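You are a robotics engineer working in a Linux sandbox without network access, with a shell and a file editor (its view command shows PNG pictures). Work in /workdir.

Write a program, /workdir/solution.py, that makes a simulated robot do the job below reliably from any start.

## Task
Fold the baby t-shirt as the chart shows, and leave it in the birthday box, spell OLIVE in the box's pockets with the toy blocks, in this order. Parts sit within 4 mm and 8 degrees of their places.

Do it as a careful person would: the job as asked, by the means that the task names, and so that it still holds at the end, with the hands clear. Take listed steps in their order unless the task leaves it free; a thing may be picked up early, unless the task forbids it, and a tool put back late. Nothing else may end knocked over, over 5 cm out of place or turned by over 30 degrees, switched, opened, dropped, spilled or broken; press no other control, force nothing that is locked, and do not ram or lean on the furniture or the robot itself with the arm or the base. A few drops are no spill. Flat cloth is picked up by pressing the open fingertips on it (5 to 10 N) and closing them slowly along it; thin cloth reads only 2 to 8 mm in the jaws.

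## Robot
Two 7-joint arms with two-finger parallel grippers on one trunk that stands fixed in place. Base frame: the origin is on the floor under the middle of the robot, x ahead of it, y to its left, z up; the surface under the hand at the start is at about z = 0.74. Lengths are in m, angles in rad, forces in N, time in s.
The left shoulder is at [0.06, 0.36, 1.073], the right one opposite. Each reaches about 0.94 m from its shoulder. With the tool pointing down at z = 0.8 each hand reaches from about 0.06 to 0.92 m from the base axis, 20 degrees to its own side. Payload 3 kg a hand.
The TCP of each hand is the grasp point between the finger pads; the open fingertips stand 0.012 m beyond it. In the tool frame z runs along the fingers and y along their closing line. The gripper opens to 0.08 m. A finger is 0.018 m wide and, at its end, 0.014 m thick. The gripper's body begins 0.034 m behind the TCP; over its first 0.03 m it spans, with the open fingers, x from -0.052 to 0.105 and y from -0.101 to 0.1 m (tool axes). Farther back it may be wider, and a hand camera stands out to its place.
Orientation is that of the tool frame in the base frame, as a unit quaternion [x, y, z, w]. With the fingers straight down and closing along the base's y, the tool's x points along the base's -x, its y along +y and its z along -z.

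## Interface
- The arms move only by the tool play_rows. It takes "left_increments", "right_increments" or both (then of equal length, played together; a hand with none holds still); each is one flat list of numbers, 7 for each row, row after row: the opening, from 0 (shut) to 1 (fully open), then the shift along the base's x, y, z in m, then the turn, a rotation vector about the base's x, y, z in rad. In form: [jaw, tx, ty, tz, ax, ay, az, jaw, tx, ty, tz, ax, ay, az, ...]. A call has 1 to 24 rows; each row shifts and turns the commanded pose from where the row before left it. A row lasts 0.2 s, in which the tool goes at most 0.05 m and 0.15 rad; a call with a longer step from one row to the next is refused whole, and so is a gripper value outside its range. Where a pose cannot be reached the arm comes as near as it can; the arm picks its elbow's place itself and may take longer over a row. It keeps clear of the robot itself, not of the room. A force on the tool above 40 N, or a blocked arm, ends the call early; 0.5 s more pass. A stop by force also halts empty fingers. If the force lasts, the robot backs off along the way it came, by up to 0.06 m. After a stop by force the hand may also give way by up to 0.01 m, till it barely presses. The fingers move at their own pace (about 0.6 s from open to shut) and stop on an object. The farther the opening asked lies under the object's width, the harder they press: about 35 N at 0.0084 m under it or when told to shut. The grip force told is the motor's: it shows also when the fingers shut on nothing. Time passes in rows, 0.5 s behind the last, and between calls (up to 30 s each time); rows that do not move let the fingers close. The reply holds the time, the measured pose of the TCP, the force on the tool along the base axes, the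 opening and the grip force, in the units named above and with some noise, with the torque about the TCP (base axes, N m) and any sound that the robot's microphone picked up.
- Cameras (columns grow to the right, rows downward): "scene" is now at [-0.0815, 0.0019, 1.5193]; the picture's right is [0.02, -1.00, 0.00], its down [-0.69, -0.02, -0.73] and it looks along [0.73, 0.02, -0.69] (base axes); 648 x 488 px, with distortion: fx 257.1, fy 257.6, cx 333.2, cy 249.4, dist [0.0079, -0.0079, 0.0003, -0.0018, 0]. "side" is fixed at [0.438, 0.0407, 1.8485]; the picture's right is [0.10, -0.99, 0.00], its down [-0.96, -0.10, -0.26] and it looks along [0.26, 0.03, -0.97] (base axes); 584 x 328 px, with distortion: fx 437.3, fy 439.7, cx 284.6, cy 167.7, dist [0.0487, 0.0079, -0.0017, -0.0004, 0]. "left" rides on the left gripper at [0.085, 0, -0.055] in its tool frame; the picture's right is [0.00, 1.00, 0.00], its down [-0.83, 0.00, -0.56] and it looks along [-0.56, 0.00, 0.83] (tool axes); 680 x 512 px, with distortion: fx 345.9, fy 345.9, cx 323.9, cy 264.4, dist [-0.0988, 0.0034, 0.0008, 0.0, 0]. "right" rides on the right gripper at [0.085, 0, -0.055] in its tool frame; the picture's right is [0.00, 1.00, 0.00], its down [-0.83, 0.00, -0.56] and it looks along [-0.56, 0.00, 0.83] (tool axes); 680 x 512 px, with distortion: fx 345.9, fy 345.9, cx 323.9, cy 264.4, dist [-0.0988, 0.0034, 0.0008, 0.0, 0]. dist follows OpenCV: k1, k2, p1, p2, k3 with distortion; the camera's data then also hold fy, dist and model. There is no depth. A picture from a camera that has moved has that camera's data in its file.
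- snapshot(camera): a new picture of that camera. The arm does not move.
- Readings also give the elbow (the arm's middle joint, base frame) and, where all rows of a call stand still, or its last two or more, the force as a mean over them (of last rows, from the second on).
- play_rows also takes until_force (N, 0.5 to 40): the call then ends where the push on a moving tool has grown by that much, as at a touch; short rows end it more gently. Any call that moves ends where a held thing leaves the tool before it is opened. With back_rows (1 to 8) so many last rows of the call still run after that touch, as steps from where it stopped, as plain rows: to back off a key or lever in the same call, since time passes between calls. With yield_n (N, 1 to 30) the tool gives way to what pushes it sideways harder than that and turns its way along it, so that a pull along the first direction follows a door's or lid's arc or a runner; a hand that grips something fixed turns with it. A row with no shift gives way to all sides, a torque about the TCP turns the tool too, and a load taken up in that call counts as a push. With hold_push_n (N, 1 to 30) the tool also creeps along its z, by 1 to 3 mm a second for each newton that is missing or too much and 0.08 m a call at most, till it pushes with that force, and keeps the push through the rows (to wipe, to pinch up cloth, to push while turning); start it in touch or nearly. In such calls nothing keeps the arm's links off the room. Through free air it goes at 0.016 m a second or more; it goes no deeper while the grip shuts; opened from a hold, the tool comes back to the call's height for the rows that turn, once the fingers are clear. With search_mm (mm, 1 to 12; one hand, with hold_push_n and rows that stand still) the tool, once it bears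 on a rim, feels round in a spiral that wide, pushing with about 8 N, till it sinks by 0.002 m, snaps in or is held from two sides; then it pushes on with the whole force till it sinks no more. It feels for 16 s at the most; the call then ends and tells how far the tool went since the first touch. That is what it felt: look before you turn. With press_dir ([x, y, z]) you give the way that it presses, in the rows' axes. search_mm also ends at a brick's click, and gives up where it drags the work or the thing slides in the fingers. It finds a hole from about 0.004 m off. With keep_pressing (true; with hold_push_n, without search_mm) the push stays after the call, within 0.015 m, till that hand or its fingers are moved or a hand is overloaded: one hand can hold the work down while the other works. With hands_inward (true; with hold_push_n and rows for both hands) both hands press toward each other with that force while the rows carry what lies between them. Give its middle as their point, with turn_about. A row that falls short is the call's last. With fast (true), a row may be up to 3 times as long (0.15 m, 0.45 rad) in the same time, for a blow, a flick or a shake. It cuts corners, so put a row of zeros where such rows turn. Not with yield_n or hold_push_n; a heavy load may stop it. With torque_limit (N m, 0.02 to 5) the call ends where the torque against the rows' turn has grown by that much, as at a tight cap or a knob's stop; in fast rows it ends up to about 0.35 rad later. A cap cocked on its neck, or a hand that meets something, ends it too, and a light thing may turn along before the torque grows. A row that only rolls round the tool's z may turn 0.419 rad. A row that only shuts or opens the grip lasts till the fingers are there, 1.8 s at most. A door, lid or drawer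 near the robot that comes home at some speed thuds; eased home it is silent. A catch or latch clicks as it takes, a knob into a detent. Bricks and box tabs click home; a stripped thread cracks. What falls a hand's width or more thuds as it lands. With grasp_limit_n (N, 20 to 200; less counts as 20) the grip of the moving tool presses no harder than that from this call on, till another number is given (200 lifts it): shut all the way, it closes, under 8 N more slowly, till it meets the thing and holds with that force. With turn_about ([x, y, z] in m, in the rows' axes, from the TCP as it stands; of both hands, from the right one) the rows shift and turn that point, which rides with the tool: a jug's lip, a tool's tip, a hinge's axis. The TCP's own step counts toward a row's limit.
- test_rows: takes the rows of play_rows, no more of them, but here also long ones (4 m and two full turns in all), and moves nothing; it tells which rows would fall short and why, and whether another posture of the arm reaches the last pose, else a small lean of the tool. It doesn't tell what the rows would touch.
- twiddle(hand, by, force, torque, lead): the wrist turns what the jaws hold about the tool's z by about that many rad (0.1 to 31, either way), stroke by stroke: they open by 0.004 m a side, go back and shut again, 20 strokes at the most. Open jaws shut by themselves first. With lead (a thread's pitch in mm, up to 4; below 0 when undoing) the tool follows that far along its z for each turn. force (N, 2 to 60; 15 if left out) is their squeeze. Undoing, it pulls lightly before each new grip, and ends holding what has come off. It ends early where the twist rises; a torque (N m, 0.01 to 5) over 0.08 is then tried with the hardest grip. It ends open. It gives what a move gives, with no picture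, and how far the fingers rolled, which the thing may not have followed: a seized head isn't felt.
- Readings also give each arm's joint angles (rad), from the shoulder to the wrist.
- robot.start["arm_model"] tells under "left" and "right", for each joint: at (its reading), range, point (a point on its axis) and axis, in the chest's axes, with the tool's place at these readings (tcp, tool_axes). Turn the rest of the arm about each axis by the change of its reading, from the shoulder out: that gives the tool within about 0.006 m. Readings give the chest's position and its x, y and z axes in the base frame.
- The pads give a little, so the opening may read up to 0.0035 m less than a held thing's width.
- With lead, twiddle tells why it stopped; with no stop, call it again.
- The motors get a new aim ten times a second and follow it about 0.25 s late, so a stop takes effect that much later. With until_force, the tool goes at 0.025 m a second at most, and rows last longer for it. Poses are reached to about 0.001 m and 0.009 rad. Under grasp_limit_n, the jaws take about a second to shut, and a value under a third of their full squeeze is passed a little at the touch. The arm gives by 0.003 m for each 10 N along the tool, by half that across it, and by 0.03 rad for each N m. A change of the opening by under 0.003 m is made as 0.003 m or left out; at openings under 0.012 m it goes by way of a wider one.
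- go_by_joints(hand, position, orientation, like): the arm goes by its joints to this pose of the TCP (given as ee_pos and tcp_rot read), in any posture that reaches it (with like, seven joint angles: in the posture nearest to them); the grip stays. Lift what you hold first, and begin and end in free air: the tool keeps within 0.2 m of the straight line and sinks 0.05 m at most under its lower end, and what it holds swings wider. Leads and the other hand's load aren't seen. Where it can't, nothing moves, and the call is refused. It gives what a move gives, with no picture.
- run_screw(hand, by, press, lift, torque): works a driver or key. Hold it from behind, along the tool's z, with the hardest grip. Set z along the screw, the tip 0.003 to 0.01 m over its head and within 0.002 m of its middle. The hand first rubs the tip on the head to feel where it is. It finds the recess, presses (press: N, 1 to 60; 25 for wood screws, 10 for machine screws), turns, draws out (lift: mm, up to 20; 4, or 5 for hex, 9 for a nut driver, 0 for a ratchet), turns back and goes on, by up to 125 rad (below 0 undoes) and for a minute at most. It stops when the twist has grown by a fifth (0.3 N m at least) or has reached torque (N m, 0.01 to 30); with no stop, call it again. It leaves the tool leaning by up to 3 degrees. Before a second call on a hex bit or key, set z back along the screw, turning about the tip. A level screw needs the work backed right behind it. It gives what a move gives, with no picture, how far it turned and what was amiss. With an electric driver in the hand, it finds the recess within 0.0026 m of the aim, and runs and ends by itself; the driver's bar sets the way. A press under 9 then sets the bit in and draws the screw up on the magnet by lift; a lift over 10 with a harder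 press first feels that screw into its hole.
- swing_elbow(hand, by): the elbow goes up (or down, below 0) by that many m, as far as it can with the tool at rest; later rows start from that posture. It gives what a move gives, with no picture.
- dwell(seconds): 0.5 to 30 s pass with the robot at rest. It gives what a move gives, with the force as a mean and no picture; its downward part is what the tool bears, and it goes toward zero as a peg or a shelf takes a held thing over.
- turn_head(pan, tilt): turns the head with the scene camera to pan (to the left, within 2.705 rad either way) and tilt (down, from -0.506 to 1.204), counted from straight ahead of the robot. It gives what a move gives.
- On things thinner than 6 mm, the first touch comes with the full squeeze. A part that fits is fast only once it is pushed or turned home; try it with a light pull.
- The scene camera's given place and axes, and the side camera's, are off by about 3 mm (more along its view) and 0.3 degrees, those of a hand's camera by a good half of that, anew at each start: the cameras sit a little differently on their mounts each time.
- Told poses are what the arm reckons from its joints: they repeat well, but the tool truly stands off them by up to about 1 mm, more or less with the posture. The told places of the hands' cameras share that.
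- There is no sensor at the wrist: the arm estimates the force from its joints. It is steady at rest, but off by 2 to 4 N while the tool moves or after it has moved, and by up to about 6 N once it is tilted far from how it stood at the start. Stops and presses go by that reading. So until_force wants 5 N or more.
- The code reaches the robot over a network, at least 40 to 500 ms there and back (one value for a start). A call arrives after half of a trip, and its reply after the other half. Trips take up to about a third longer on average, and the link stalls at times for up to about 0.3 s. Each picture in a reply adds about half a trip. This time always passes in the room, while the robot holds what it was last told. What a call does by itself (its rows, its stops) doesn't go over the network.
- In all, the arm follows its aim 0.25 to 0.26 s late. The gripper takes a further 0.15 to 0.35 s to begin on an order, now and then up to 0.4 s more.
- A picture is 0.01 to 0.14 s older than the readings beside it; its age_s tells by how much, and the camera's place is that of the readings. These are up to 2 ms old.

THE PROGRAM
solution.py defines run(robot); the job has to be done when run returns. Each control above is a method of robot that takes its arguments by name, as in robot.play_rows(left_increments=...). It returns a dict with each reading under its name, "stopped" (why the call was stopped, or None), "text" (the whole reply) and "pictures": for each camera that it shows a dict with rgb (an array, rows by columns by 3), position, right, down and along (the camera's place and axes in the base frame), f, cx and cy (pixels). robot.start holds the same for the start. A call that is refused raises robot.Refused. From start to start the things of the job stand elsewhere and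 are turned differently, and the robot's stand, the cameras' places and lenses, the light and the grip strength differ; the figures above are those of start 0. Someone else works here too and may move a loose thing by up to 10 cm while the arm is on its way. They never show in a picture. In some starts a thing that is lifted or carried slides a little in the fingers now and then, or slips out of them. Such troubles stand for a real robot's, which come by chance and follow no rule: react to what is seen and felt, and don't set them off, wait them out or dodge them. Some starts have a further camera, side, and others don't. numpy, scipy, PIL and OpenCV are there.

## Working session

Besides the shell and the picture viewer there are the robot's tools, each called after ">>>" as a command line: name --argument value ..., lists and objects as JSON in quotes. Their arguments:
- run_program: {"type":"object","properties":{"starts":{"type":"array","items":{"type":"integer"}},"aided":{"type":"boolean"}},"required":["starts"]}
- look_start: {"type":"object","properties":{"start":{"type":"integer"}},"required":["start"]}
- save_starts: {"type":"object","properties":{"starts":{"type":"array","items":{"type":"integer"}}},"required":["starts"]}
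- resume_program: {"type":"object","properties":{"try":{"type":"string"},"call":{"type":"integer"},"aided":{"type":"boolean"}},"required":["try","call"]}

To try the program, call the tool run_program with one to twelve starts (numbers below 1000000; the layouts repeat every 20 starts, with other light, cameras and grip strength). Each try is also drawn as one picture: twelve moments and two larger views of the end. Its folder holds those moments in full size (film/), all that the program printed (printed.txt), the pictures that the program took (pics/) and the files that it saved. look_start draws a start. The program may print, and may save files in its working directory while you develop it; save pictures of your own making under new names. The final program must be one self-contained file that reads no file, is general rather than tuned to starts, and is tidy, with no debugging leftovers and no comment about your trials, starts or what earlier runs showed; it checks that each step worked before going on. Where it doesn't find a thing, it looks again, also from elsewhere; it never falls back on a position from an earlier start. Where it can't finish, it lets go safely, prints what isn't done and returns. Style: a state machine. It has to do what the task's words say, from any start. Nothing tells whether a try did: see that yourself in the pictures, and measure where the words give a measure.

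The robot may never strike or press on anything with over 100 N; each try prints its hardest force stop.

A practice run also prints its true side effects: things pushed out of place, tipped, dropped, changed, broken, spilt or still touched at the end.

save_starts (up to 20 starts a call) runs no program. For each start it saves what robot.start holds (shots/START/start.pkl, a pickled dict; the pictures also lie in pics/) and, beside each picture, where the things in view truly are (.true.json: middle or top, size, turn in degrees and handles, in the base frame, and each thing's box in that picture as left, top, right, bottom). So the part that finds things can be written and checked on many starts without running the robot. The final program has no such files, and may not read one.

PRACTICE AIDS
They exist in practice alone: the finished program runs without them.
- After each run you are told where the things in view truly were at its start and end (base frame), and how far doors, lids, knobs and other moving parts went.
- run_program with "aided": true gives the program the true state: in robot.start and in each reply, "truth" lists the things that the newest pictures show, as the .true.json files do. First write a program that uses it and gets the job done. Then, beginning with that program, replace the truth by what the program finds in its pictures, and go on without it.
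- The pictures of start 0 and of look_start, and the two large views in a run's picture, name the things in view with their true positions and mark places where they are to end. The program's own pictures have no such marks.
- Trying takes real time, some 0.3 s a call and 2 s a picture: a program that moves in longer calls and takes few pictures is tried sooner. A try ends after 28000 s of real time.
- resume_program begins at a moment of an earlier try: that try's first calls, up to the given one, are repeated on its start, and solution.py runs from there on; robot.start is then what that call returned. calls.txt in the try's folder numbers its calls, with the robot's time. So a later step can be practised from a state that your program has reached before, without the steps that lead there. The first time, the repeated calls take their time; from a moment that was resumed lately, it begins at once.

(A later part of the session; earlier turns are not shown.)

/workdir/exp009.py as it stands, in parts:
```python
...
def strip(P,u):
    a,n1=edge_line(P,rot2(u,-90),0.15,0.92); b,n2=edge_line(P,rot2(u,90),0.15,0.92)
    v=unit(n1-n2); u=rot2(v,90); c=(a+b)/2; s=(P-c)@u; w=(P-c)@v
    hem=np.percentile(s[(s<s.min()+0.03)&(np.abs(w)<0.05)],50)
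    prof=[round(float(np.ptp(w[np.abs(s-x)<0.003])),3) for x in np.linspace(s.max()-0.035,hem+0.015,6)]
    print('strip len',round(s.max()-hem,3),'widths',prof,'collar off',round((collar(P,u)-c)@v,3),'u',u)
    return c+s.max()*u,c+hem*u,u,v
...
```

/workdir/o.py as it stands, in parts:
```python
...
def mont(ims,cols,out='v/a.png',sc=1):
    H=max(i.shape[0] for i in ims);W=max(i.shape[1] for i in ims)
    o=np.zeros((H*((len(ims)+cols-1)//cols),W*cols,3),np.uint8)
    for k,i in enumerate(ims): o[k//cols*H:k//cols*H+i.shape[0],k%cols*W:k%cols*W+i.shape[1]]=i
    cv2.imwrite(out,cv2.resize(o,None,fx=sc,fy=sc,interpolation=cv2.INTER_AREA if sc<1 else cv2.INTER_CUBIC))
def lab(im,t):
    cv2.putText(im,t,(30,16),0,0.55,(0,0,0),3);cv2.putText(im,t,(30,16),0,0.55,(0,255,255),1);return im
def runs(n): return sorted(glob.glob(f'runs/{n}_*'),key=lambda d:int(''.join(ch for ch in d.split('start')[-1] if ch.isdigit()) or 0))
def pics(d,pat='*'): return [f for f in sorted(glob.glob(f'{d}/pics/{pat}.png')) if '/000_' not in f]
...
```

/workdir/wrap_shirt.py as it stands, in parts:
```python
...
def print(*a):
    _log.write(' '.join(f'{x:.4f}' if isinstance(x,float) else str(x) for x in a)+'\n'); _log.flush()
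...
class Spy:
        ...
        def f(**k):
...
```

>>> run_program --starts '[0,1,2,3,5,9,10,12,14,15]' --aided true

```text
start 0: the program ran to its end; ended at 224 s after 133 calls; force stops 0; side effects: none; picture: runs/015_start0/film.png
truly, at the start (base frame, m): birthday box top [0.69, -0.3, 0.744], turned -90.0 degrees; baby t-shirt middle [0.769, 0.098, 0.761], its own corners (two of the hem, then the upper outer ends) [[0.739, 0.003, 0.742], [0.78, 0.033, 0.762], [0.884, 0.055, 0.743], [0.702, 0.172, 0.741]], the middle of its top edge [0.86, 0.1, 0.748], 27% lying open; red toy block middle [0.803, 0.412, 0.756], turned -82.0 degrees; orange toy block middle [0.664, 0.36, 0.756], turned -122.0 degrees; green toy block middle [0.767, 0.355, 0.756], turned -94.0 degrees; blue toy block middle [0.732, 0.478, 0.756], turned -71.0 degrees; purple toy block middle [0.638, 0.447, 0.756], turned -115.0 degrees; birthday box middle [0.725, -0.3, 0.757], turned -90.0 degrees; folding chart middle [1.048, -0.005, 0.873], turned -86.0 degrees
truly, at the end (base frame, m): birthday box top [0.69, -0.3, 0.744], turned -90.0 degrees; baby t-shirt middle [0.769, 0.098, 0.761], its own corners (two of the hem, then the upper outer ends) [[0.739, 0.003, 0.742], [0.78, 0.033, 0.762], [0.884, 0.055, 0.743], [0.702, 0.172, 0.741]], the middle of its top edge [0.86, 0.1, 0.748], 27% lying open; red toy block middle [0.841, -0.203, 0.779], turned -91.0 degrees; orange toy block middle [0.841, -0.251, 0.779], turned -90.0 degrees; green toy block middle [0.842, -0.299, 0.779], turned -90.0 degrees; blue toy block middle [0.842, -0.35, 0.779], turned -89.0 degrees; purple toy block middle [0.842, -0.398, 0.779], turned -90.0 degrees; birthday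 box middle [0.725, -0.3, 0.757], turned -90.0 degrees

start 1: the program ran to its end; ended at 210 s after 116 calls; force stops 0; side effects: none; picture: runs/015_start1/film.png
truly, at the start (base frame, m): birthday box top [0.69, -0.3, 0.744], turned -90.0 degrees; baby t-shirt middle [0.769, 0.097, 0.761], its own corners (two of the hem, then the upper outer ends) [[0.739, 0.002, 0.742], [0.781, 0.033, 0.762], [0.884, 0.055, 0.743], [0.702, 0.171, 0.741]], the middle of its top edge [0.86, 0.099, 0.748], 27% lying open; red toy block middle [0.809, 0.44, 0.756], turned -116.0 degrees; orange toy block middle [0.739, 0.314, 0.756], turned -159.0 degrees; green toy block middle [0.874, 0.474, 0.756], turned -92.0 degrees; blue toy block middle [0.812, 0.368, 0.756], turned -36.0 degrees; purple toy block middle [0.615, 0.444, 0.756], turned -104.0 degrees; birthday box middle [0.725, -0.3, 0.757], turned -90.0 degrees
truly, at the end (base frame, m): birthday box top [0.69, -0.3, 0.744], turned -90.0 degrees; baby t-shirt middle [0.769, 0.097, 0.761], its own corners (two of the hem, then the upper outer ends) [[0.739, 0.002, 0.742], [0.781, 0.033, 0.762], [0.884, 0.055, 0.743], [0.702, 0.171, 0.741]], the middle of its top edge [0.86, 0.099, 0.748], 27% lying open; red toy block middle [0.809, 0.44, 0.756], turned -116.0 degrees; orange toy block middle [0.739, 0.314, 0.756], turned -159.0 degrees; green toy block middle [0.874, 0.474, 0.756], turned -92.0 degrees; blue toy block middle [0.594, 0.272, 0.756], turned 0.0 degrees; purple toy block middle [0.615, 0.444, 0.756], turned -104.0 degrees; birthday box middle [0.725, -0.3, 0.757], turned -90.0 degrees; folding chart middle [1.025, 0.121, 0.873], turned -94.0 degrees

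start 2: the program ran to its end; ended at 359 s after 203 calls; force stops 0; side effects: none; picture: runs/015_start2/film.png
truly, at the start (base frame, m): birthday box top [0.69, -0.3, 0.744], turned -90.0 degrees; baby t-shirt middle [0.769, 0.097, 0.761], its own corners (two of the hem, then the upper outer ends) [[0.739, 0.002, 0.742], [0.781, 0.033, 0.762], [0.884, 0.055, 0.743], [0.702, 0.171, 0.741]], the middle of its top edge [0.86, 0.099, 0.748], 27% lying open; red toy block middle [0.852, 0.311, 0.756], turned -55.0 degrees; orange toy block middle [0.735, 0.345, 0.756], turned -96.0 degrees; green toy block middle [0.903, 0.421, 0.756], turned -66.0 degrees; blue toy block middle [0.823, 0.408, 0.756], turned -44.0 degrees; purple toy block middle [0.628, 0.421, 0.756], turned -77.0 degrees; birthday box middle [0.725, -0.3, 0.757], turned -90.0 degrees
truly, at the end (base frame, m): birthday box top [0.691, -0.302, 0.744], turned -90.0 degrees; baby t-shirt middle [0.769, 0.097, 0.761], its own corners (two of the hem, then the upper outer ends) [[0.739, 0.002, 0.742], [0.781, 0.033, 0.762], [0.884, 0.055, 0.743], [0.702, 0.171, 0.741]], the middle of its top edge [0.86, 0.099, 0.748], 27% lying open; red toy block middle [0.842, -0.204, 0.779], turned -90.0 degrees; orange toy block middle [0.842, -0.252, 0.779], turned -89.0 degrees; green toy block middle [0.843, -0.302, 0.779], turned -90.0 degrees; blue toy block middle [0.843, -0.351, 0.779], turned -90.0 degrees; purple toy block middle [0.843, -0.399, 0.779], turned -90.0 degrees; birthday box middle [0.726, -0.302, 0.757], turned -90.0 degrees

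start 3: the program ran to its end; ended at 398 s after 232 calls; force stops 0; side effects: none; picture: runs/015_start3/film.png
truly, at the start (base frame, m): birthday box top [0.69, -0.3, 0.744], turned -90.0 degrees; baby t-shirt middle [0.769, 0.097, 0.761], its own corners (two of the hem, then the upper outer ends) [[0.739, 0.002, 0.742], [0.781, 0.033, 0.762], [0.884, 0.055, 0.743], [0.702, 0.171, 0.741]], the middle of its top edge [0.86, 0.099, 0.748], 27% lying open; red toy block middle [0.702, 0.294, 0.756], turned -90.0 degrees; orange toy block middle [0.568, 0.457, 0.756], turned -143.0 degrees; green toy block middle [0.865, 0.318, 0.756], turned -85.0 degrees; blue toy block middle [0.753, 0.294, 0.756], turned -72.0 degrees; purple toy block middle [0.754, 0.365, 0.756], turned -99.0 degrees
truly, at the end (base frame, m): birthday box top [0.69, -0.3, 0.744], turned -90.0 degrees; baby t-shirt middle [0.769, 0.097, 0.761], its own corners (two of the hem, then the upper outer ends) [[0.739, 0.002, 0.742], [0.781, 0.033, 0.762], [0.884, 0.055, 0.743], [0.702, 0.171, 0.741]], the middle of its top edge [0.86, 0.099, 0.748], 27% lying open; red toy block middle [0.586, 0.27, 0.756], turned -93.0 degrees; orange toy block middle [0.568, 0.457, 0.756], turned -143.0 degrees; green toy block middle [0.865, 0.318, 0.756], turned -85.0 degrees; blue toy block middle [0.753, 0.294, 0.756], turned -72.0 degrees; purple toy block middle [0.754, 0.365, 0.756], turned -99.0 degrees; birthday box middle [0.725, -0.3, 0.757], turned -90.0 degrees

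start 5: the program ran to its end; ended at 218 s after 135 calls; force stops 0; side effects: none; picture: runs/015_start5/film.png
truly, at the start (base frame, m): birthday box top [0.69, -0.3, 0.744], turned -90.0 degrees; baby t-shirt middle [0.769, 0.098, 0.761], its own corners (two of the hem, then the upper outer ends) [[0.739, 0.003, 0.742], [0.78, 0.033, 0.762], [0.884, 0.055, 0.743], [0.702, 0.172, 0.741]], the middle of its top edge [0.86, 0.1, 0.748], 27% lying open; red toy block middle [0.926, 0.3, 0.756], turned -120.0 degrees; orange toy block middle [0.6, 0.441, 0.756], turned -102.0 degrees; green toy block middle [0.824, 0.295, 0.756], turned -95.0 degrees; blue toy block middle [0.643, 0.323, 0.756], turned -51.0 degrees; purple toy block middle [0.757, 0.379, 0.756], turned -141.0 degrees; birthday box middle [0.725, -0.3, 0.757], turned -90.0 degrees
truly, at the end (base frame, m): birthday box top [0.689, -0.301, 0.744], turned -90.0 degrees; baby t-shirt middle [0.769, 0.098, 0.761], its own corners (two of the hem, then the upper outer ends) [[0.739, 0.003, 0.742], [0.78, 0.033, 0.762], [0.884, 0.055, 0.743], [0.702, 0.172, 0.741]], the middle of its top edge [0.86, 0.1, 0.748], 27% lying open; red toy block middle [0.839, -0.203, 0.779], turned -90.0 degrees; orange toy block middle [0.84, -0.252, 0.779], turned -90.0 degrees; green toy block middle [0.84, -0.301, 0.779], turned -90.0 degrees; blue toy block middle [0.84, -0.349, 0.779], turned -90.0 degrees; purple toy block middle [0.84, -0.399, 0.779], turned -89.0 degrees; birthday box middle [0.724, -0.301, 0.757], turned -90.0 degrees

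start 9: the program ran to its end; ended at 210 s after 126 calls; force stops 0; side effects: none; picture: runs/015_start9/film.png
truly, at the start (base frame, m): birthday box top [0.69, -0.5, 0.744], turned -90.0 degrees; baby t-shirt middle [0.769, -0.103, 0.761], its own corners (two of the hem, then the upper outer ends) [[0.739, -0.198, 0.742], [0.78, -0.167, 0.762], [0.884, -0.145, 0.743], [0.702, -0.029, 0.741]], the middle of its top edge [0.86, -0.101, 0.748], 27% lying open; red toy block middle [0.75, 0.15, 0.756], turned -89.0 degrees; orange toy block middle [0.593, 0.129, 0.756], turned -155.0 degrees; green toy block middle [0.827, 0.268, 0.756], turned -83.0 degrees; blue toy block middle [0.693, 0.092, 0.756], turned -37.0 degrees; purple toy block middle [0.675, 0.244, 0.756], turned -118.0 degrees
truly, at the end (base frame, m): birthday box top [0.69, -0.5, 0.744], turned -90.0 degrees; baby t-shirt middle [0.769, -0.103, 0.761], its own corners (two of the hem, then the upper outer ends) [[0.739, -0.198, 0.742], [0.78, -0.167, 0.762], [0.884, -0.145, 0.743], [0.702, -0.029, 0.741]], the middle of its top edge [0.86, -0.101, 0.748], 27% lying open; red toy block middle [0.841, -0.403, 0.779], turned -90.0 degrees; orange toy block middle [0.841, -0.451, 0.779], turned -90.0 degrees; green toy block middle [0.841, -0.5, 0.779], turned -90.0 degrees; blue toy block middle [0.841, -0.549, 0.779], turned -90.0 degrees; purple toy block middle [0.841, -0.598, 0.779], turned -90.0 degrees; birthday box middle [0.725, -0.5, 0.757], turned -90.0 degrees

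start 10: the program ran to its end; ended at 249 s after 137 calls; force stops 0; side effects: none; picture: runs/015_start10/film.png
truly, at the start (base frame, m): birthday box top [0.69, -0.3, 0.744], turned -90.0 degrees; baby t-shirt middle [0.769, 0.098, 0.761], its own corners (two of the hem, then the upper outer ends) [[0.739, 0.003, 0.742], [0.78, 0.033, 0.762], [0.884, 0.055, 0.743], [0.702, 0.172, 0.741]], the middle of its top edge [0.86, 0.1, 0.748], 27% lying open; red toy block middle [0.785, 0.329, 0.756], turned -59.0 degrees; orange toy block middle [0.661, 0.353, 0.756], turned -101.0 degrees; green toy block middle [0.944, 0.369, 0.756], turned -50.0 degrees; blue toy block middle [0.599, 0.433, 0.756], turned -4.0 degrees; purple toy block middle [0.725, 0.413, 0.756], turned -114.0 degrees
truly, at the end (base frame, m): birthday box top [0.69, -0.3, 0.744], turned -90.0 degrees; baby t-shirt middle [0.769, 0.098, 0.761], its own corners (two of the hem, then the upper outer ends) [[0.739, 0.003, 0.742], [0.78, 0.033, 0.762], [0.884, 0.055, 0.743], [0.702, 0.172, 0.741]], the middle of its top edge [0.86, 0.1, 0.748], 27% lying open; red toy block middle [0.84, -0.202, 0.779], turned -89.0 degrees; orange toy block middle [0.84, -0.25, 0.779], turned -90.0 degrees; green toy block middle [0.84, -0.299, 0.779], turned -90.0 degrees; blue toy block middle [0.841, -0.348, 0.779], turned -90.0 degrees; purple toy block middle [0.84, -0.397, 0.779], turned -90.0 degrees; birthday box middle [0.725, -0.3, 0.757], turned -90.0 degrees

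start 12: the program ran to its end; ended at 384 s after 229 calls; force stops 0; side effects: none; picture: runs/015_start12/film.png
truly, at the start (base frame, m): birthday box top [0.69, -0.3, 0.744], turned -90.0 degrees; baby t-shirt middle [0.769, 0.097, 0.761], its own corners (two of the hem, then the upper outer ends) [[0.739, 0.002, 0.742], [0.781, 0.033, 0.762], [0.884, 0.055, 0.743], [0.702, 0.171, 0.741]], the middle of its top edge [0.86, 0.099, 0.748], 27% lying open; red toy block middle [0.807, 0.37, 0.756], turned -69.0 degrees; orange toy block middle [0.592, 0.398, 0.756], turned -114.0 degrees; green toy block middle [0.919, 0.441, 0.756], turned -86.0 degrees; blue toy block middle [0.714, 0.345, 0.756], turned -47.0 degrees; purple toy block middle [0.803, 0.288, 0.756], turned -76.0 degrees; birthday box middle [0.725, -0.3, 0.757], turned -90.0 degrees
truly, at the end (base frame, m): birthday box top [0.692, -0.298, 0.744], turned -91.0 degrees; baby t-shirt middle [0.769, 0.097, 0.761], its own corners (two of the hem, then the upper outer ends) [[0.739, 0.002, 0.742], [0.781, 0.033, 0.762], [0.884, 0.055, 0.743], [0.702, 0.171, 0.741]], the middle of its top edge [0.86, 0.099, 0.748], 27% lying open; red toy block middle [0.843, -0.203, 0.779], turned -91.0 degrees; orange toy block middle [0.844, -0.251, 0.779], turned -91.0 degrees; green toy block middle [0.842, -0.301, 0.779], turned 89.0 degrees; blue toy block middle [0.842, -0.349, 0.779], turned -91.0 degrees; purple toy block middle [0.841, -0.397, 0.779], turned -91.0 degrees; birthday box middle [0.727, -0.298, 0.757], turned -91.0 degrees

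start 14: the program ran to its end; ended at 240 s after 146 calls; force stops 0; side effects: none; picture: runs/015_start14/film.png
truly, at the start (base frame, m): birthday box top [0.69, -0.3, 0.744], turned -90.0 degrees; baby t-shirt middle [0.769, 0.097, 0.761], its own corners (two of the hem, then the upper outer ends) [[0.739, 0.002, 0.742], [0.781, 0.033, 0.762], [0.884, 0.055, 0.743], [0.702, 0.171, 0.741]], the middle of its top edge [0.86, 0.099, 0.748], 27% lying open; red toy block middle [0.847, 0.317, 0.756], turned -80.0 degrees; orange toy block middle [0.6, 0.423, 0.756], turned -100.0 degrees; green toy block middle [0.943, 0.39, 0.756], turned -99.0 degrees; blue toy block middle [0.792, 0.352, 0.756], turned -72.0 degrees; purple toy block middle [0.713, 0.449, 0.756], turned -136.0 degrees; birthday box middle [0.725, -0.3, 0.757], turned -90.0 degrees
truly, at the end (base frame, m): birthday box top [0.69, -0.3, 0.744], turned -90.0 degrees; baby t-shirt middle [0.769, 0.097, 0.761], its own corners (two of the hem, then the upper outer ends) [[0.739, 0.002, 0.742], [0.781, 0.033, 0.762], [0.884, 0.055, 0.743], [0.702, 0.171, 0.741]], the middle of its top edge [0.86, 0.099, 0.748], 27% lying open; red toy block middle [0.84, -0.203, 0.779], turned -90.0 degrees; orange toy block middle [0.84, -0.251, 0.779], turned -90.0 degrees; green toy block middle [0.841, -0.3, 0.779], turned -90.0 degrees; blue toy block middle [0.841, -0.349, 0.779], turned -90.0 degrees; purple toy block middle [0.84, -0.397, 0.779], turned -90.0 degrees; birthday box middle [0.725, -0.3, 0.757], turned -90.0 degrees

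start 15: the program ran to its end; ended at 232 s after 136 calls; force stops 0; side effects: none; picture: runs/015_start15/film.png
truly, at the start (base frame, m): birthday box top [0.69, -0.3, 0.744], turned -90.0 degrees; baby t-shirt middle [0.769, 0.097, 0.761], its own corners (two of the hem, then the upper outer ends) [[0.739, 0.002, 0.742], [0.781, 0.033, 0.762], [0.884, 0.055, 0.743], [0.702, 0.171, 0.741]], the middle of its top edge [0.86, 0.099, 0.748], 27% lying open; red toy block middle [0.84, 0.305, 0.756], turned -45.0 degrees; orange toy block middle [0.59, 0.45, 0.756], turned -92.0 degrees; green toy block middle [0.906, 0.368, 0.756], turned -52.0 degrees; blue toy block middle [0.686, 0.297, 0.756], turned -66.0 degrees; purple toy block middle [0.738, 0.444, 0.756], turned -100.0 degrees
truly, at the end (base frame, m): birthday box top [0.69, -0.3, 0.744], turned -90.0 degrees; baby t-shirt middle [0.769, 0.097, 0.761], its own corners (two of the hem, then the upper outer ends) [[0.739, 0.002, 0.742], [0.781, 0.033, 0.762], [0.884, 0.055, 0.743], [0.702, 0.171, 0.741]], the middle of its top edge [0.86, 0.099, 0.748], 27% lying open; red toy block middle [0.841, -0.202, 0.779], turned -90.0 degrees; orange toy block middle [0.842, -0.25, 0.779], turned -90.0 degrees; green toy block middle [0.842, -0.299, 0.779], turned -91.0 degrees; blue toy block middle [0.841, -0.349, 0.779], turned -90.0 degrees; purple toy block middle [0.841, -0.397, 0.779], turned -90.0 degrees; birthday box middle [0.725, -0.3, 0.757], turned -90.0 degrees
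```

```bash
cd /workdir; for s in 0 1 2 3 5 9 10 12 14 15; do echo "== $s"; grep -vE "saw|seat |box|took|down|over|touch|pockets|spot|tb |felt|choose|STOP.*(touch|grown)" runs/015_start$s/log.txt | sed -E 's/^[0-9]+ s: //; s/^ +letter //' | tr '\n' ' ' | tr -s ' ' | cut -c1-900; echo; done; sed -n 1,60p runs/015_start5/log.txt | cut -c1-260
```

```text
== 0
exp 0 [0.7697 0.0938] 0.5140 [ 0.839 -0.3015] survey O fetch STOP 13 stopped in row 1 (left hand): the force on the tool changed by as much as was asked; the commanded pose now li O insert STOP 27 stopped in row 1 (right hand): the force on the tool changed by as much as was asked; the commanded pose now l L fetch STOP 38 stopped in row 1 (left hand): the force on the tool changed by as much as was asked; the commanded pose now li L insert I fetch STOP 63 stopped in row 1 (left hand): the force on the tool changed by as much as was asked; the commanded pose now li I insert V fetch STOP 88 stopped in row 1 (left hand): the force on the tool changed by as much as was asked; the commanded pose now li V insert E fetch STOP 113 stopped in row 1 (left hand): the force on the tool changed by as much as was asked; the commanded pose now li E insert STOP 127 stopped in row 1 (right hand): the for

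== 1
exp 1 [0.7685 0.0975] 0.5200 [ 0.833 -0.294] STOP 13 stopped in row 1 (left hand): the force on the tool changed by as much as was asked; the commanded pose now li STOP 24 stopped in row 1 (left hand): the force on the tool changed by as much as was asked; the commanded pose now li survey [0.92 0.03 0.76] is out of the left hand's reach survey [0.93 0.03 0.76] is out of the left hand's reach survey [0.92 0.03 0.76] is out of the left hand's reach survey [0.92 0.03 0.76] is out of the left hand's reach survey [0.92 0.03 0.76] is out of the left hand's reach survey [0.92 0.03 0.76] is out of the left hand's reach survey [0.92 0.03 0.76] is out of the left hand's reach survey [0.92 0.03 0.76] is out of the left hand's reach survey [0.92 0.03 0.76] is out of the left hand's reach survey [0.92 0.03 0.76] is out of the left hand's reach survey [0.92 0.03 0.76] is out of the left hand's reach s

== 2
exp 2 [0.7606 0.1036] 0.5160 [ 0.83 -0.288] STOP 13 stopped in row 1 (left hand): the force on the tool changed by as much as was asked; the commanded pose now li STOP 24 stopped in row 1 (left hand): the force on the tool changed by as much as was asked; the commanded pose now li survey O fetch STOP 39 stopped in row 1 (left hand): the force on the tool changed by as much as was asked; the commanded pose now li O insert O insert STOP 55 stopped in row 1 (right hand): the force on the tool changed by as much as was asked; the commanded pose now l L fetch STOP 66 stopped in row 1 (left hand): the force on the tool changed by as much as was asked; the commanded pose now li L roll STOP 79 stopped in row 1 (right hand): the force on the tool changed by as much as was asked; the commanded pose now l survey L fetch STOP 104 stopped in row 24 (right hand): the held thing left the tool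; the comm

== 3
exp 3 [0.755 0.0915] 0.5100 [ 0.827 -0.2985] STOP 13 stopped in row 1 (left hand): the force on the tool changed by as much as was asked; the commanded pose now li STOP 24 stopped in row 1 (left hand): the force on the tool changed by as much as was asked; the commanded pose now li STOP 35 stopped in row 1 (left hand): the force on the tool changed by as much as was asked; the commanded pose now li survey O fetch the O is no longer where it was survey O fetch the O is no longer where it was survey O fetch the O is no longer where it was survey O fetch the O is no longer where it was survey O fetch the O is no longer where it was survey O fetch the O is no longer where it was survey O fetch the O is no longer where it was survey O fetch the O is no longer where it was survey O fetch the O is no longer where it was survey O fetch the O is no longer where it was survey O fetch the O is no l

== 5
exp 5 [0.7586 0.0987] 0.5100 [ 0.824 -0.2925] survey I fetch STOP 13 stopped in row 1 (left hand): the force on the tool changed by as much as was asked; the commanded pose now li O fetch STOP 23 stopped in row 1 (left hand): the force on the tool changed by as much as was asked; the commanded pose now li O insert O insert L fetch STOP 50 stopped in row 1 (left hand): the force on the tool changed by as much as was asked; the commanded pose now li L insert STOP 64 stopped in row 1 (right hand): the force on the tool changed by as much as was asked; the commanded pose now l I insert V fetch STOP 89 stopped in row 1 (left hand): the force on the tool changed by as much as was asked; the commanded pose now li V insert E fetch STOP 114 stopped in row 1 (left hand): the force on the tool changed by as much as was asked; the commanded pose now li E insert STOP 128 stopped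 in row 1 (right hand)

== 9
exp 9 [ 0.7645 -0.0965] 0.5200 [ 0.833 -0.489] survey O fetch STOP 13 stopped in row 1 (left hand): the force on the tool changed by as much as was asked; the commanded pose now li O insert L insert STOP 37 stopped in row 1 (right hand): the held thing left the tool; the commanded pose is now the measured one stopped in row 1 (right hand): the held thing left the tool; the commanded pose is now the measured one survey L insert STOP 56 stopped in row 1 (right hand): the force on the tool changed by as much as was asked; the commanded pose now l I fetch STOP 67 stopped in row 1 (left hand): the force on the tool changed by as much as was asked; the commanded pose now li I insert V insert STOP 95 stopped in row 1 (right hand): the force on the tool changed by as much as was asked; the commanded pose now l E fetch STOP 106 stopped in row 1 (left hand): the force on the tool changed by as muc

== 10
exp 10 [0.7683 0.0944] 0.5100 [ 0.836 -0.3 ] survey O fetch STOP 13 stopped in row 1 (left hand): the force on the tool changed by as much as was asked; the commanded pose now li O insert L fetch STOP 38 stopped in row 1 (left hand): the force on the tool changed by as much as was asked; the commanded pose now li L insert I fetch STOP 63 stopped in row 1 (left hand): the force on the tool changed by as much as was asked; the commanded pose now li I insert I insert V fetch STOP 90 stopped in row 1 (left hand): the force on the tool changed by as much as was asked; the commanded pose now li V insert V insert STOP 106 stopped in row 1 (right hand): the force on the tool changed by as much as was asked; the commanded pose now l E fetch STOP 117 stopped in row 1 (left hand): the force on the tool changed by as much as was asked; the commanded pose now li E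 insert survey seated {'E', 'L', 'I',

== 12
exp 12 [0.7636 0.091 ] 0.5160 [ 0.83 -0.3 ] STOP 13 stopped in row 1 (left hand): the force on the tool changed by as much as was asked; the commanded pose now li STOP 24 stopped in row 1 (left hand): the force on the tool changed by as much as was asked; the commanded pose now li survey O fetch STOP 39 stopped in row 1 (left hand): the force on the tool changed by as much as was asked; the commanded pose now li O insert L fetch STOP 64 stopped in row 1 (left hand): the force on the tool changed by as much as was asked; the commanded pose now li L insert STOP 78 stopped in row 1 (right hand): the force on the tool changed by as much as was asked; the commanded pose now l I fetch STOP 88 stopped in row 14 (left hand): the held thing left the tool; the commanded pose is now the measured one stopped in row 14 (left hand): the held thing left the tool; the commanded pose is now the measured 

== 14
exp 14 [0.755 0.1004] 0.5080 [ 0.809 -0.291] survey O fetch STOP 13 stopped in row 1 (left hand): the force on the tool changed by as much as was asked; the commanded pose now li O insert STOP 27 stopped in row 1 (right hand): the force on the tool changed by as much as was asked; the commanded pose now l L fetch the jaws did not shut on a block survey L fetch STOP 50 stopped in row 1 (left hand): the force on the tool changed by as much as was asked; the commanded pose now li L insert V fetch STOP 75 stopped in row 1 (left hand): the force on the tool changed by as much as was asked; the commanded pose now li I fetch STOP 85 stopped in row 1 (left hand): the force on the tool changed by as much as was asked; the commanded pose now li I insert I insert STOP 101 stopped in row 1 (right hand): the force on the tool changed by as much as was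 asked; the commanded pose now l V insert E fetch 

== 15
exp 15 [0.7716 0.1012] 0.5220 [ 0.83 -0.291] survey O fetch STOP 13 stopped in row 1 (left hand): the force on the tool changed by as much as was asked; the commanded pose now li O insert STOP 27 stopped in row 1 (right hand): the force on the tool changed by as much as was asked; the commanded pose now l STOP 28 stopped in row 2 (right hand): it sank and bears again, or is held from two sides; the commanded pose is now t left_ee_pos: [0.4999, 0.4204, 0.9805] left_tcp_rot: [0.002, 1.0, 0.003, 0.002] left_force: [-0.7, -0.7, 0.1] left_mean force: [0.21, -0.62, -0.07] left_wrist_torque: [0.24, -0.19, -0.05] left_width: 0.0473 left_grip_force: 0.1 left_joint angles: [-0.182, -0.182, 0.047, 2.532, 0.005, 0.7 L fetch STOP 39 stopped in row 1 (left hand): the force on the tool changed by as much as was asked; the commanded pose now li L insert STOP 53 stopped in row 1 (right hand): the force o

exp 5
[0.7586 0.0987] 0.5100 [ 0.824  -0.2925]
0 s: survey
      tbox [0.725, -0.3, 0.757] -90.0000
    box (array([ 0.8399, -0.3011]), -0.02678680419921875)
    seat O [-12.0608  -2.3329] -0.8608 (0.794, False, np.float32(0.5348602))
    seat L [-11.7079   0.2091] -1.6914 (0.794, False, np.float32(0.5267254))
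    seat I [-11.6306   1.7359] -0.9396 (0.794, False, np.float32(0.52520084))
    seat V [-11.8607   1.5682] 1.1099 (0.794, False, np.float32(0.50438255))
    seat E [-11.8581   3.9743] 2.1388 (0.794, False, np.float32(0.5264258))
    saw O [0.923  0.3028] -30.5057 (0.772, True, np.float32(0.8921456))
    saw L [0.5973 0.441 ] -12.2867 (0.772, True, np.float32(0.94632506))
    saw I [0.8215 0.2972] -4.0387 (0.772, True, np.float32(0.86131626))
    saw V [0.6412 0.3236] 39.6620 (0.772, True, np.float32(0.9116875))
    saw E [0.7545 0.3805] -50.6859 (0.772, True, np.float32(0.8984627))
7 s: choose
    letter I
7 s: fetch
      tb gre [0.824, 0.295, 0.756] -5.0000 0
    saw I [0.824  0.2981] -4.3773 (0.772, True, np.float32(0.8835132))
    spot [ 0.63 -0.02]
    took [ 0.108  -0.6809 -0.8    -0.2428  0.4146  0.2266] [-94.6201   0.4146   0.2266] 0.0315 22.2000
    STOP 13 stopped in row 1 (left hand): the force on the tool changed by as much as was asked; the commanded pose now li
    down [ 0.0001 -0.      0.0002 -0.0546 -0.0087  0.0154]
23 s: choose
    letter O
23 s: fetch
      tb red [0.926, 0.3, 0.756] -30.0000 0
    saw O [0.9277 0.301 ] -30.8010 (0.772, True, np.float32(0.81611013))
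    spot [0.6  0.09]
    took [ 0.0995  0.1045  0.      0.3104  0.1929 -0.0358] [-183.5798  -32.2322    2.1691] 0.0416 21.9000
    STOP 23 stopped in row 1 (left hand): the force on the tool changed by as much as was asked; the commanded pose now li
    down [ 0.0002 -0.0001  0.0002 -0.     -0.11    0.0032]
39 s: choose
    letter O
39 s: insert
      tb red [0.598, 0.089, 0.756] -29.0000 0
      tbox [0.725, -0.3, 0.757] -90.0000
    saw O [0.5983 0.0869] -28.9450 (0.772, True, np.float32(0.9046576))
48 s: choose
    letter O
48 s: insert
      tb red [0.598, 0.089, 0.756] -29.0000 0
      tbox [0.725, -0.3, 0.757] -90.0000
    saw O [0.5976 0.0872] -29.0778 (0.772, True, np.float32(0.9429303))
    took [ 0.0983 -0.1915  0.      0.2587  0.0806  0.3139] [61.1809  0.0806  0.3139] 0.0315 22.0000
      tb red [0.841, -0.184, 0.838] 1.0000 1
      tbox [0.725, -0.3, 0.757] -90.0000
    pockets [ 0.8409 -0.2991] -0.1518 0.3581
    over [-0.7444  0.7211  8.7    -0.1724  0.0924  0.056 ] [-1.4707 -0.2952]
    over [0.4556 0.3211 5.1    0.3139 0.0122 0.1311]
    touch [ 0.3556 -0.3789 -8.7    -0.1724  0.1723 -0.3494]
      tb red [0.841, -0.203, 0.779] 0.0000 0
      tbox [0.725, -0.3, 0.757] -90.0000
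    seat O [-0.127  -0.3432] -0.0695 (0.794, True, np.float32(0.96224123))
64 s: choose
    letter L
64 s: fetch
      tb ora [0.6, 0.441, 0.756] -12.0000 0
    saw L [0.5994 0.4426] -12.7281 (0.772, True, np.float32(0.85182244))
```

```bash
cd /workdir && cat > bl.py <<'P'
import sys,re,o
for d in o.runs(sys.argv[1]):
    k=d.split('start')[-1]
    if sys.argv[2]!='all' and k not in sys.argv[2].split(','): continue
    out=[]
    for l in open(d+'/log.txt'):
        l=l.strip()
        if re.match(r'(saw|seat |box|took|down|over|touch|pockets|spot|tb|left_|right_|chest|head|exp|\[0\.7|STOP)',l) or 'choose' in l: continue
        l=re.sub(r'^\d+ s: ','',l).replace('letter ',''); l=re.sub(r'stopped in row \d+ \((\w)\w+ hand\): the held thing left.*',r'SLIP(\1)',l)
        out.append(l[:60])
    print(k,' '.join(out)[:700])
P
python3 bl.py 015 0,2,5,9,10,12,14,15; for s in 0 2 5 9 10 12 14 15; do echo -n "$s: "; grep touch runs/015_start$s/log.txt | python3 -c "
import sys,re
print(' | '.join(' '.join(f'{float(x):.1f}' for x in re.findall(r'-?\d+\.\d*',l)[:3]) for l in sys.stdin))"; done; grep -m12 -E "saw" runs/015_start1/log.txt | tail -6;  grep -E "saw O|tb" runs/015_start3/log.txt | head -12; grep -B3 -A3 "did not shut" runs/015_start14/log.txt; grep -h felt runs/015_*/log.txt | cut -c1-120
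```

```text
0 survey O fetch O insert L fetch L insert I fetch I insert V fetch V insert E fetch E insert survey seated {'E', 'L', 'I', 'O', 'V'} real 411.0616 223.4000
2 survey O fetch O insert O insert L fetch L roll survey L fetch SLIP(r) survey L insert felt [-1.1696 -1.2862 -9.4     1.322  -0.568   0.0754] time_ V fetch I fetch I insert V insert E fetch E insert survey seated {'E', 'I', 'V', 'L', 'O'} real 685.4708 358.8000
5 survey I fetch O fetch O insert O insert L fetch L insert I insert V fetch V insert E fetch E insert felt [-2.2157 -1.349  -5.1     0.8372 -0.4069  0.2402] time_ survey seated {'O', 'V', 'L', 'E', 'I'} real 433.7273 217.9000
9 [ 0.7645 -0.0965] 0.5200 [ 0.833 -0.489] survey O fetch O insert L insert SLIP(r) survey L insert I fetch I insert V insert E fetch E insert survey seated {'O', 'L', 'I', 'E', 'V'} real 408.4243 209.9000
10 survey O fetch O insert L fetch L insert I fetch I insert I insert V fetch V insert V insert E fetch E insert survey seated {'E', 'L', 'I', 'V', 'O'} real 452.7142 247.8000
12 survey O fetch O insert L fetch L insert I fetch SLIP(l) survey I roll survey I insert V fetch V insert E fetch E roll survey E fetch E insert felt [-0.0943  0.0977 -9.1    -0.6345 -0.0802  0.0818] time_ survey seated {'V', 'I', 'O', 'L', 'E'} real 752.8768 383.6000
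14 survey O fetch O insert L fetch the jaws did not shut on a block survey L fetch L insert V fetch I fetch I insert I insert V insert E fetch E insert survey seated {'V', 'O', 'I', 'L', 'E'} real 452.4516 239.9000
15 survey O fetch O insert felt [-0.3784 -0.1276 -8.5    -0.2799  0.4172 -0.1097] time_ L fetch L insert I fetch I insert I insert V fetch V insert E fetch E insert survey seated {'L', 'E', 'I', 'O', 'V'} real 425.2138 231.2000
0: -0.6 -0.3 -8.7 | 0.4 -0.5 -9.3 | 0.1 0.5 -9.0 | 0.4 -0.4 -9.4 | -0.1 -0.8 -8.8
2: -0.7 -0.2 -8.9 | -0.1 -0.8 -0.4 | 0.2 -0.6 -9.1 | 0.0 -0.3 -9.1 | -0.1 -0.5 -9.0
5: 0.4 -0.4 -8.7 | 0.2 0.0 -9.0 | 0.4 0.5 -9.4 | -0.8 0.4 -9.1 | -0.2 -1.0 -4.5
9: 0.2 -0.3 -8.7 | -0.2 -0.5 -8.8 | -0.3 0.1 -8.5 | 0.2 -0.1 -8.1 | 0.1 -0.8 -6.3
10: 0.3 -0.5 -8.6 | -0.5 0.0 -8.9 | 0.3 0.1 -8.8 | 0.3 0.2 -8.9 | -0.3 0.0 -9.0
12: 0.1 -0.2 -8.5 | 0.3 0.1 -8.6 | 0.0 0.3 -8.9 | 0.1 0.3 -9.0 | -0.9 -0.5 0.5
14: -0.5 -0.1 -8.5 | -0.0 0.2 -9.0 | 0.3 -0.2 -8.9 | -0.0 0.2 -9.1 | -0.5 -0.2 -9.0
15: 0.4 -0.2 0.6 | -0.3 -0.4 -9.1 | -0.1 0.0 -9.1 | -0.4 0.3 -9.2 | -0.5 0.1 -9.8
    saw V [0.5874 0.2709] 90.1894 (0.772, True, np.float32(0.8989698))
    saw I [0.9397 0.0222] 35.1803 (0.772, True, np.float32(0.6924422))
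    saw O [0.8065 0.4406] -26.0355 (0.772, True, np.float32(0.9271048))
    saw L [0.737 0.314] -69.2410 (0.772, True, np.float32(0.9079102))
    saw V [0.5921 0.2719] 0.2229 (0.772, False, np.float32(0.8598722))
    saw E [0.6129 0.4441] -13.3201 (0.772, True, np.float32(0.93612707))
      tbox [0.725, -0.3, 0.757] -90.0000
    saw O [0.6996 0.2911] 0.4855 (0.772, True, np.float32(0.90969515))
      tb red [0.702, 0.294, 0.756] 0.0000 0
    saw O [0.7008 0.2919] 0.4043 (0.772, True, np.float32(0.86123425))
      tb red [0.586, 0.271, 0.756] 0.0000 0
    saw O [0.5869 0.2698] -1.0483 (0.772, True, np.float32(0.8760886))
      tb red [0.587, 0.27, 0.756] 1.0000 90
    saw O [0.5869 0.2694] 88.8322 (0.772, False, np.float32(0.78016496))
      tbox [0.725, -0.3, 0.757] -90.0000
      tbox [0.725, -0.3, 0.757] -90.0000
    saw O [0.5873 0.2972] 83.4353 (0.772, False, np.float32(0.7189129))
      tb red [0.586, 0.27, 0.756] -3.0000 180
    saw L [0.6007 0.4232] -9.9952 (0.772, True, np.float32(0.875807))
    spot [ 0.618 -0.02 ]
    took [ 0.193  -0.2179  0.1    -0.1443  0.2779  0.382 ] [-100.1395    0.2779    0.382 ] 0.0000 18.5000
    the jaws did not shut on a block
66 s: survey
      tbox [0.725, -0.3, 0.757] -90.0000
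    box (array([ 0.8402, -0.2998]), 0.125)
    felt [-0.0943  0.0977 -9.1    -0.6345 -0.0802  0.0818] time_s: 376.9
    felt [-0.3784 -0.1276 -8.5    -0.2799  0.4172 -0.1097] time_s: 45.6
    felt [-1.1696 -1.2862 -9.4     1.322  -0.568   0.0754] time_s: 231.6
    felt [-2.2157 -1.349  -5.1     0.8372 -0.4069  0.2402] time_s: 211.0
```

```bash
cd /workdir && python3 - <<'P'
import o,cv2,numpy as np
fs=o.pics('runs/015_start3'); print([f.split('/')[-1] for f in fs[:12]])
ims=[o.lab(cv2.imread(f),f.split('/')[-1]) for f in fs[6:9]]
o.mont(ims,3,sc=0.7)
P
```

```text
['003_right.png', '006_left.png', '008_left.png', '021_left.png', '035_left.png', '050_right.png', '052_left.png', '055_right.png', '057_left.png', '060_left.png', '066_right.png', '069_left.png']
```

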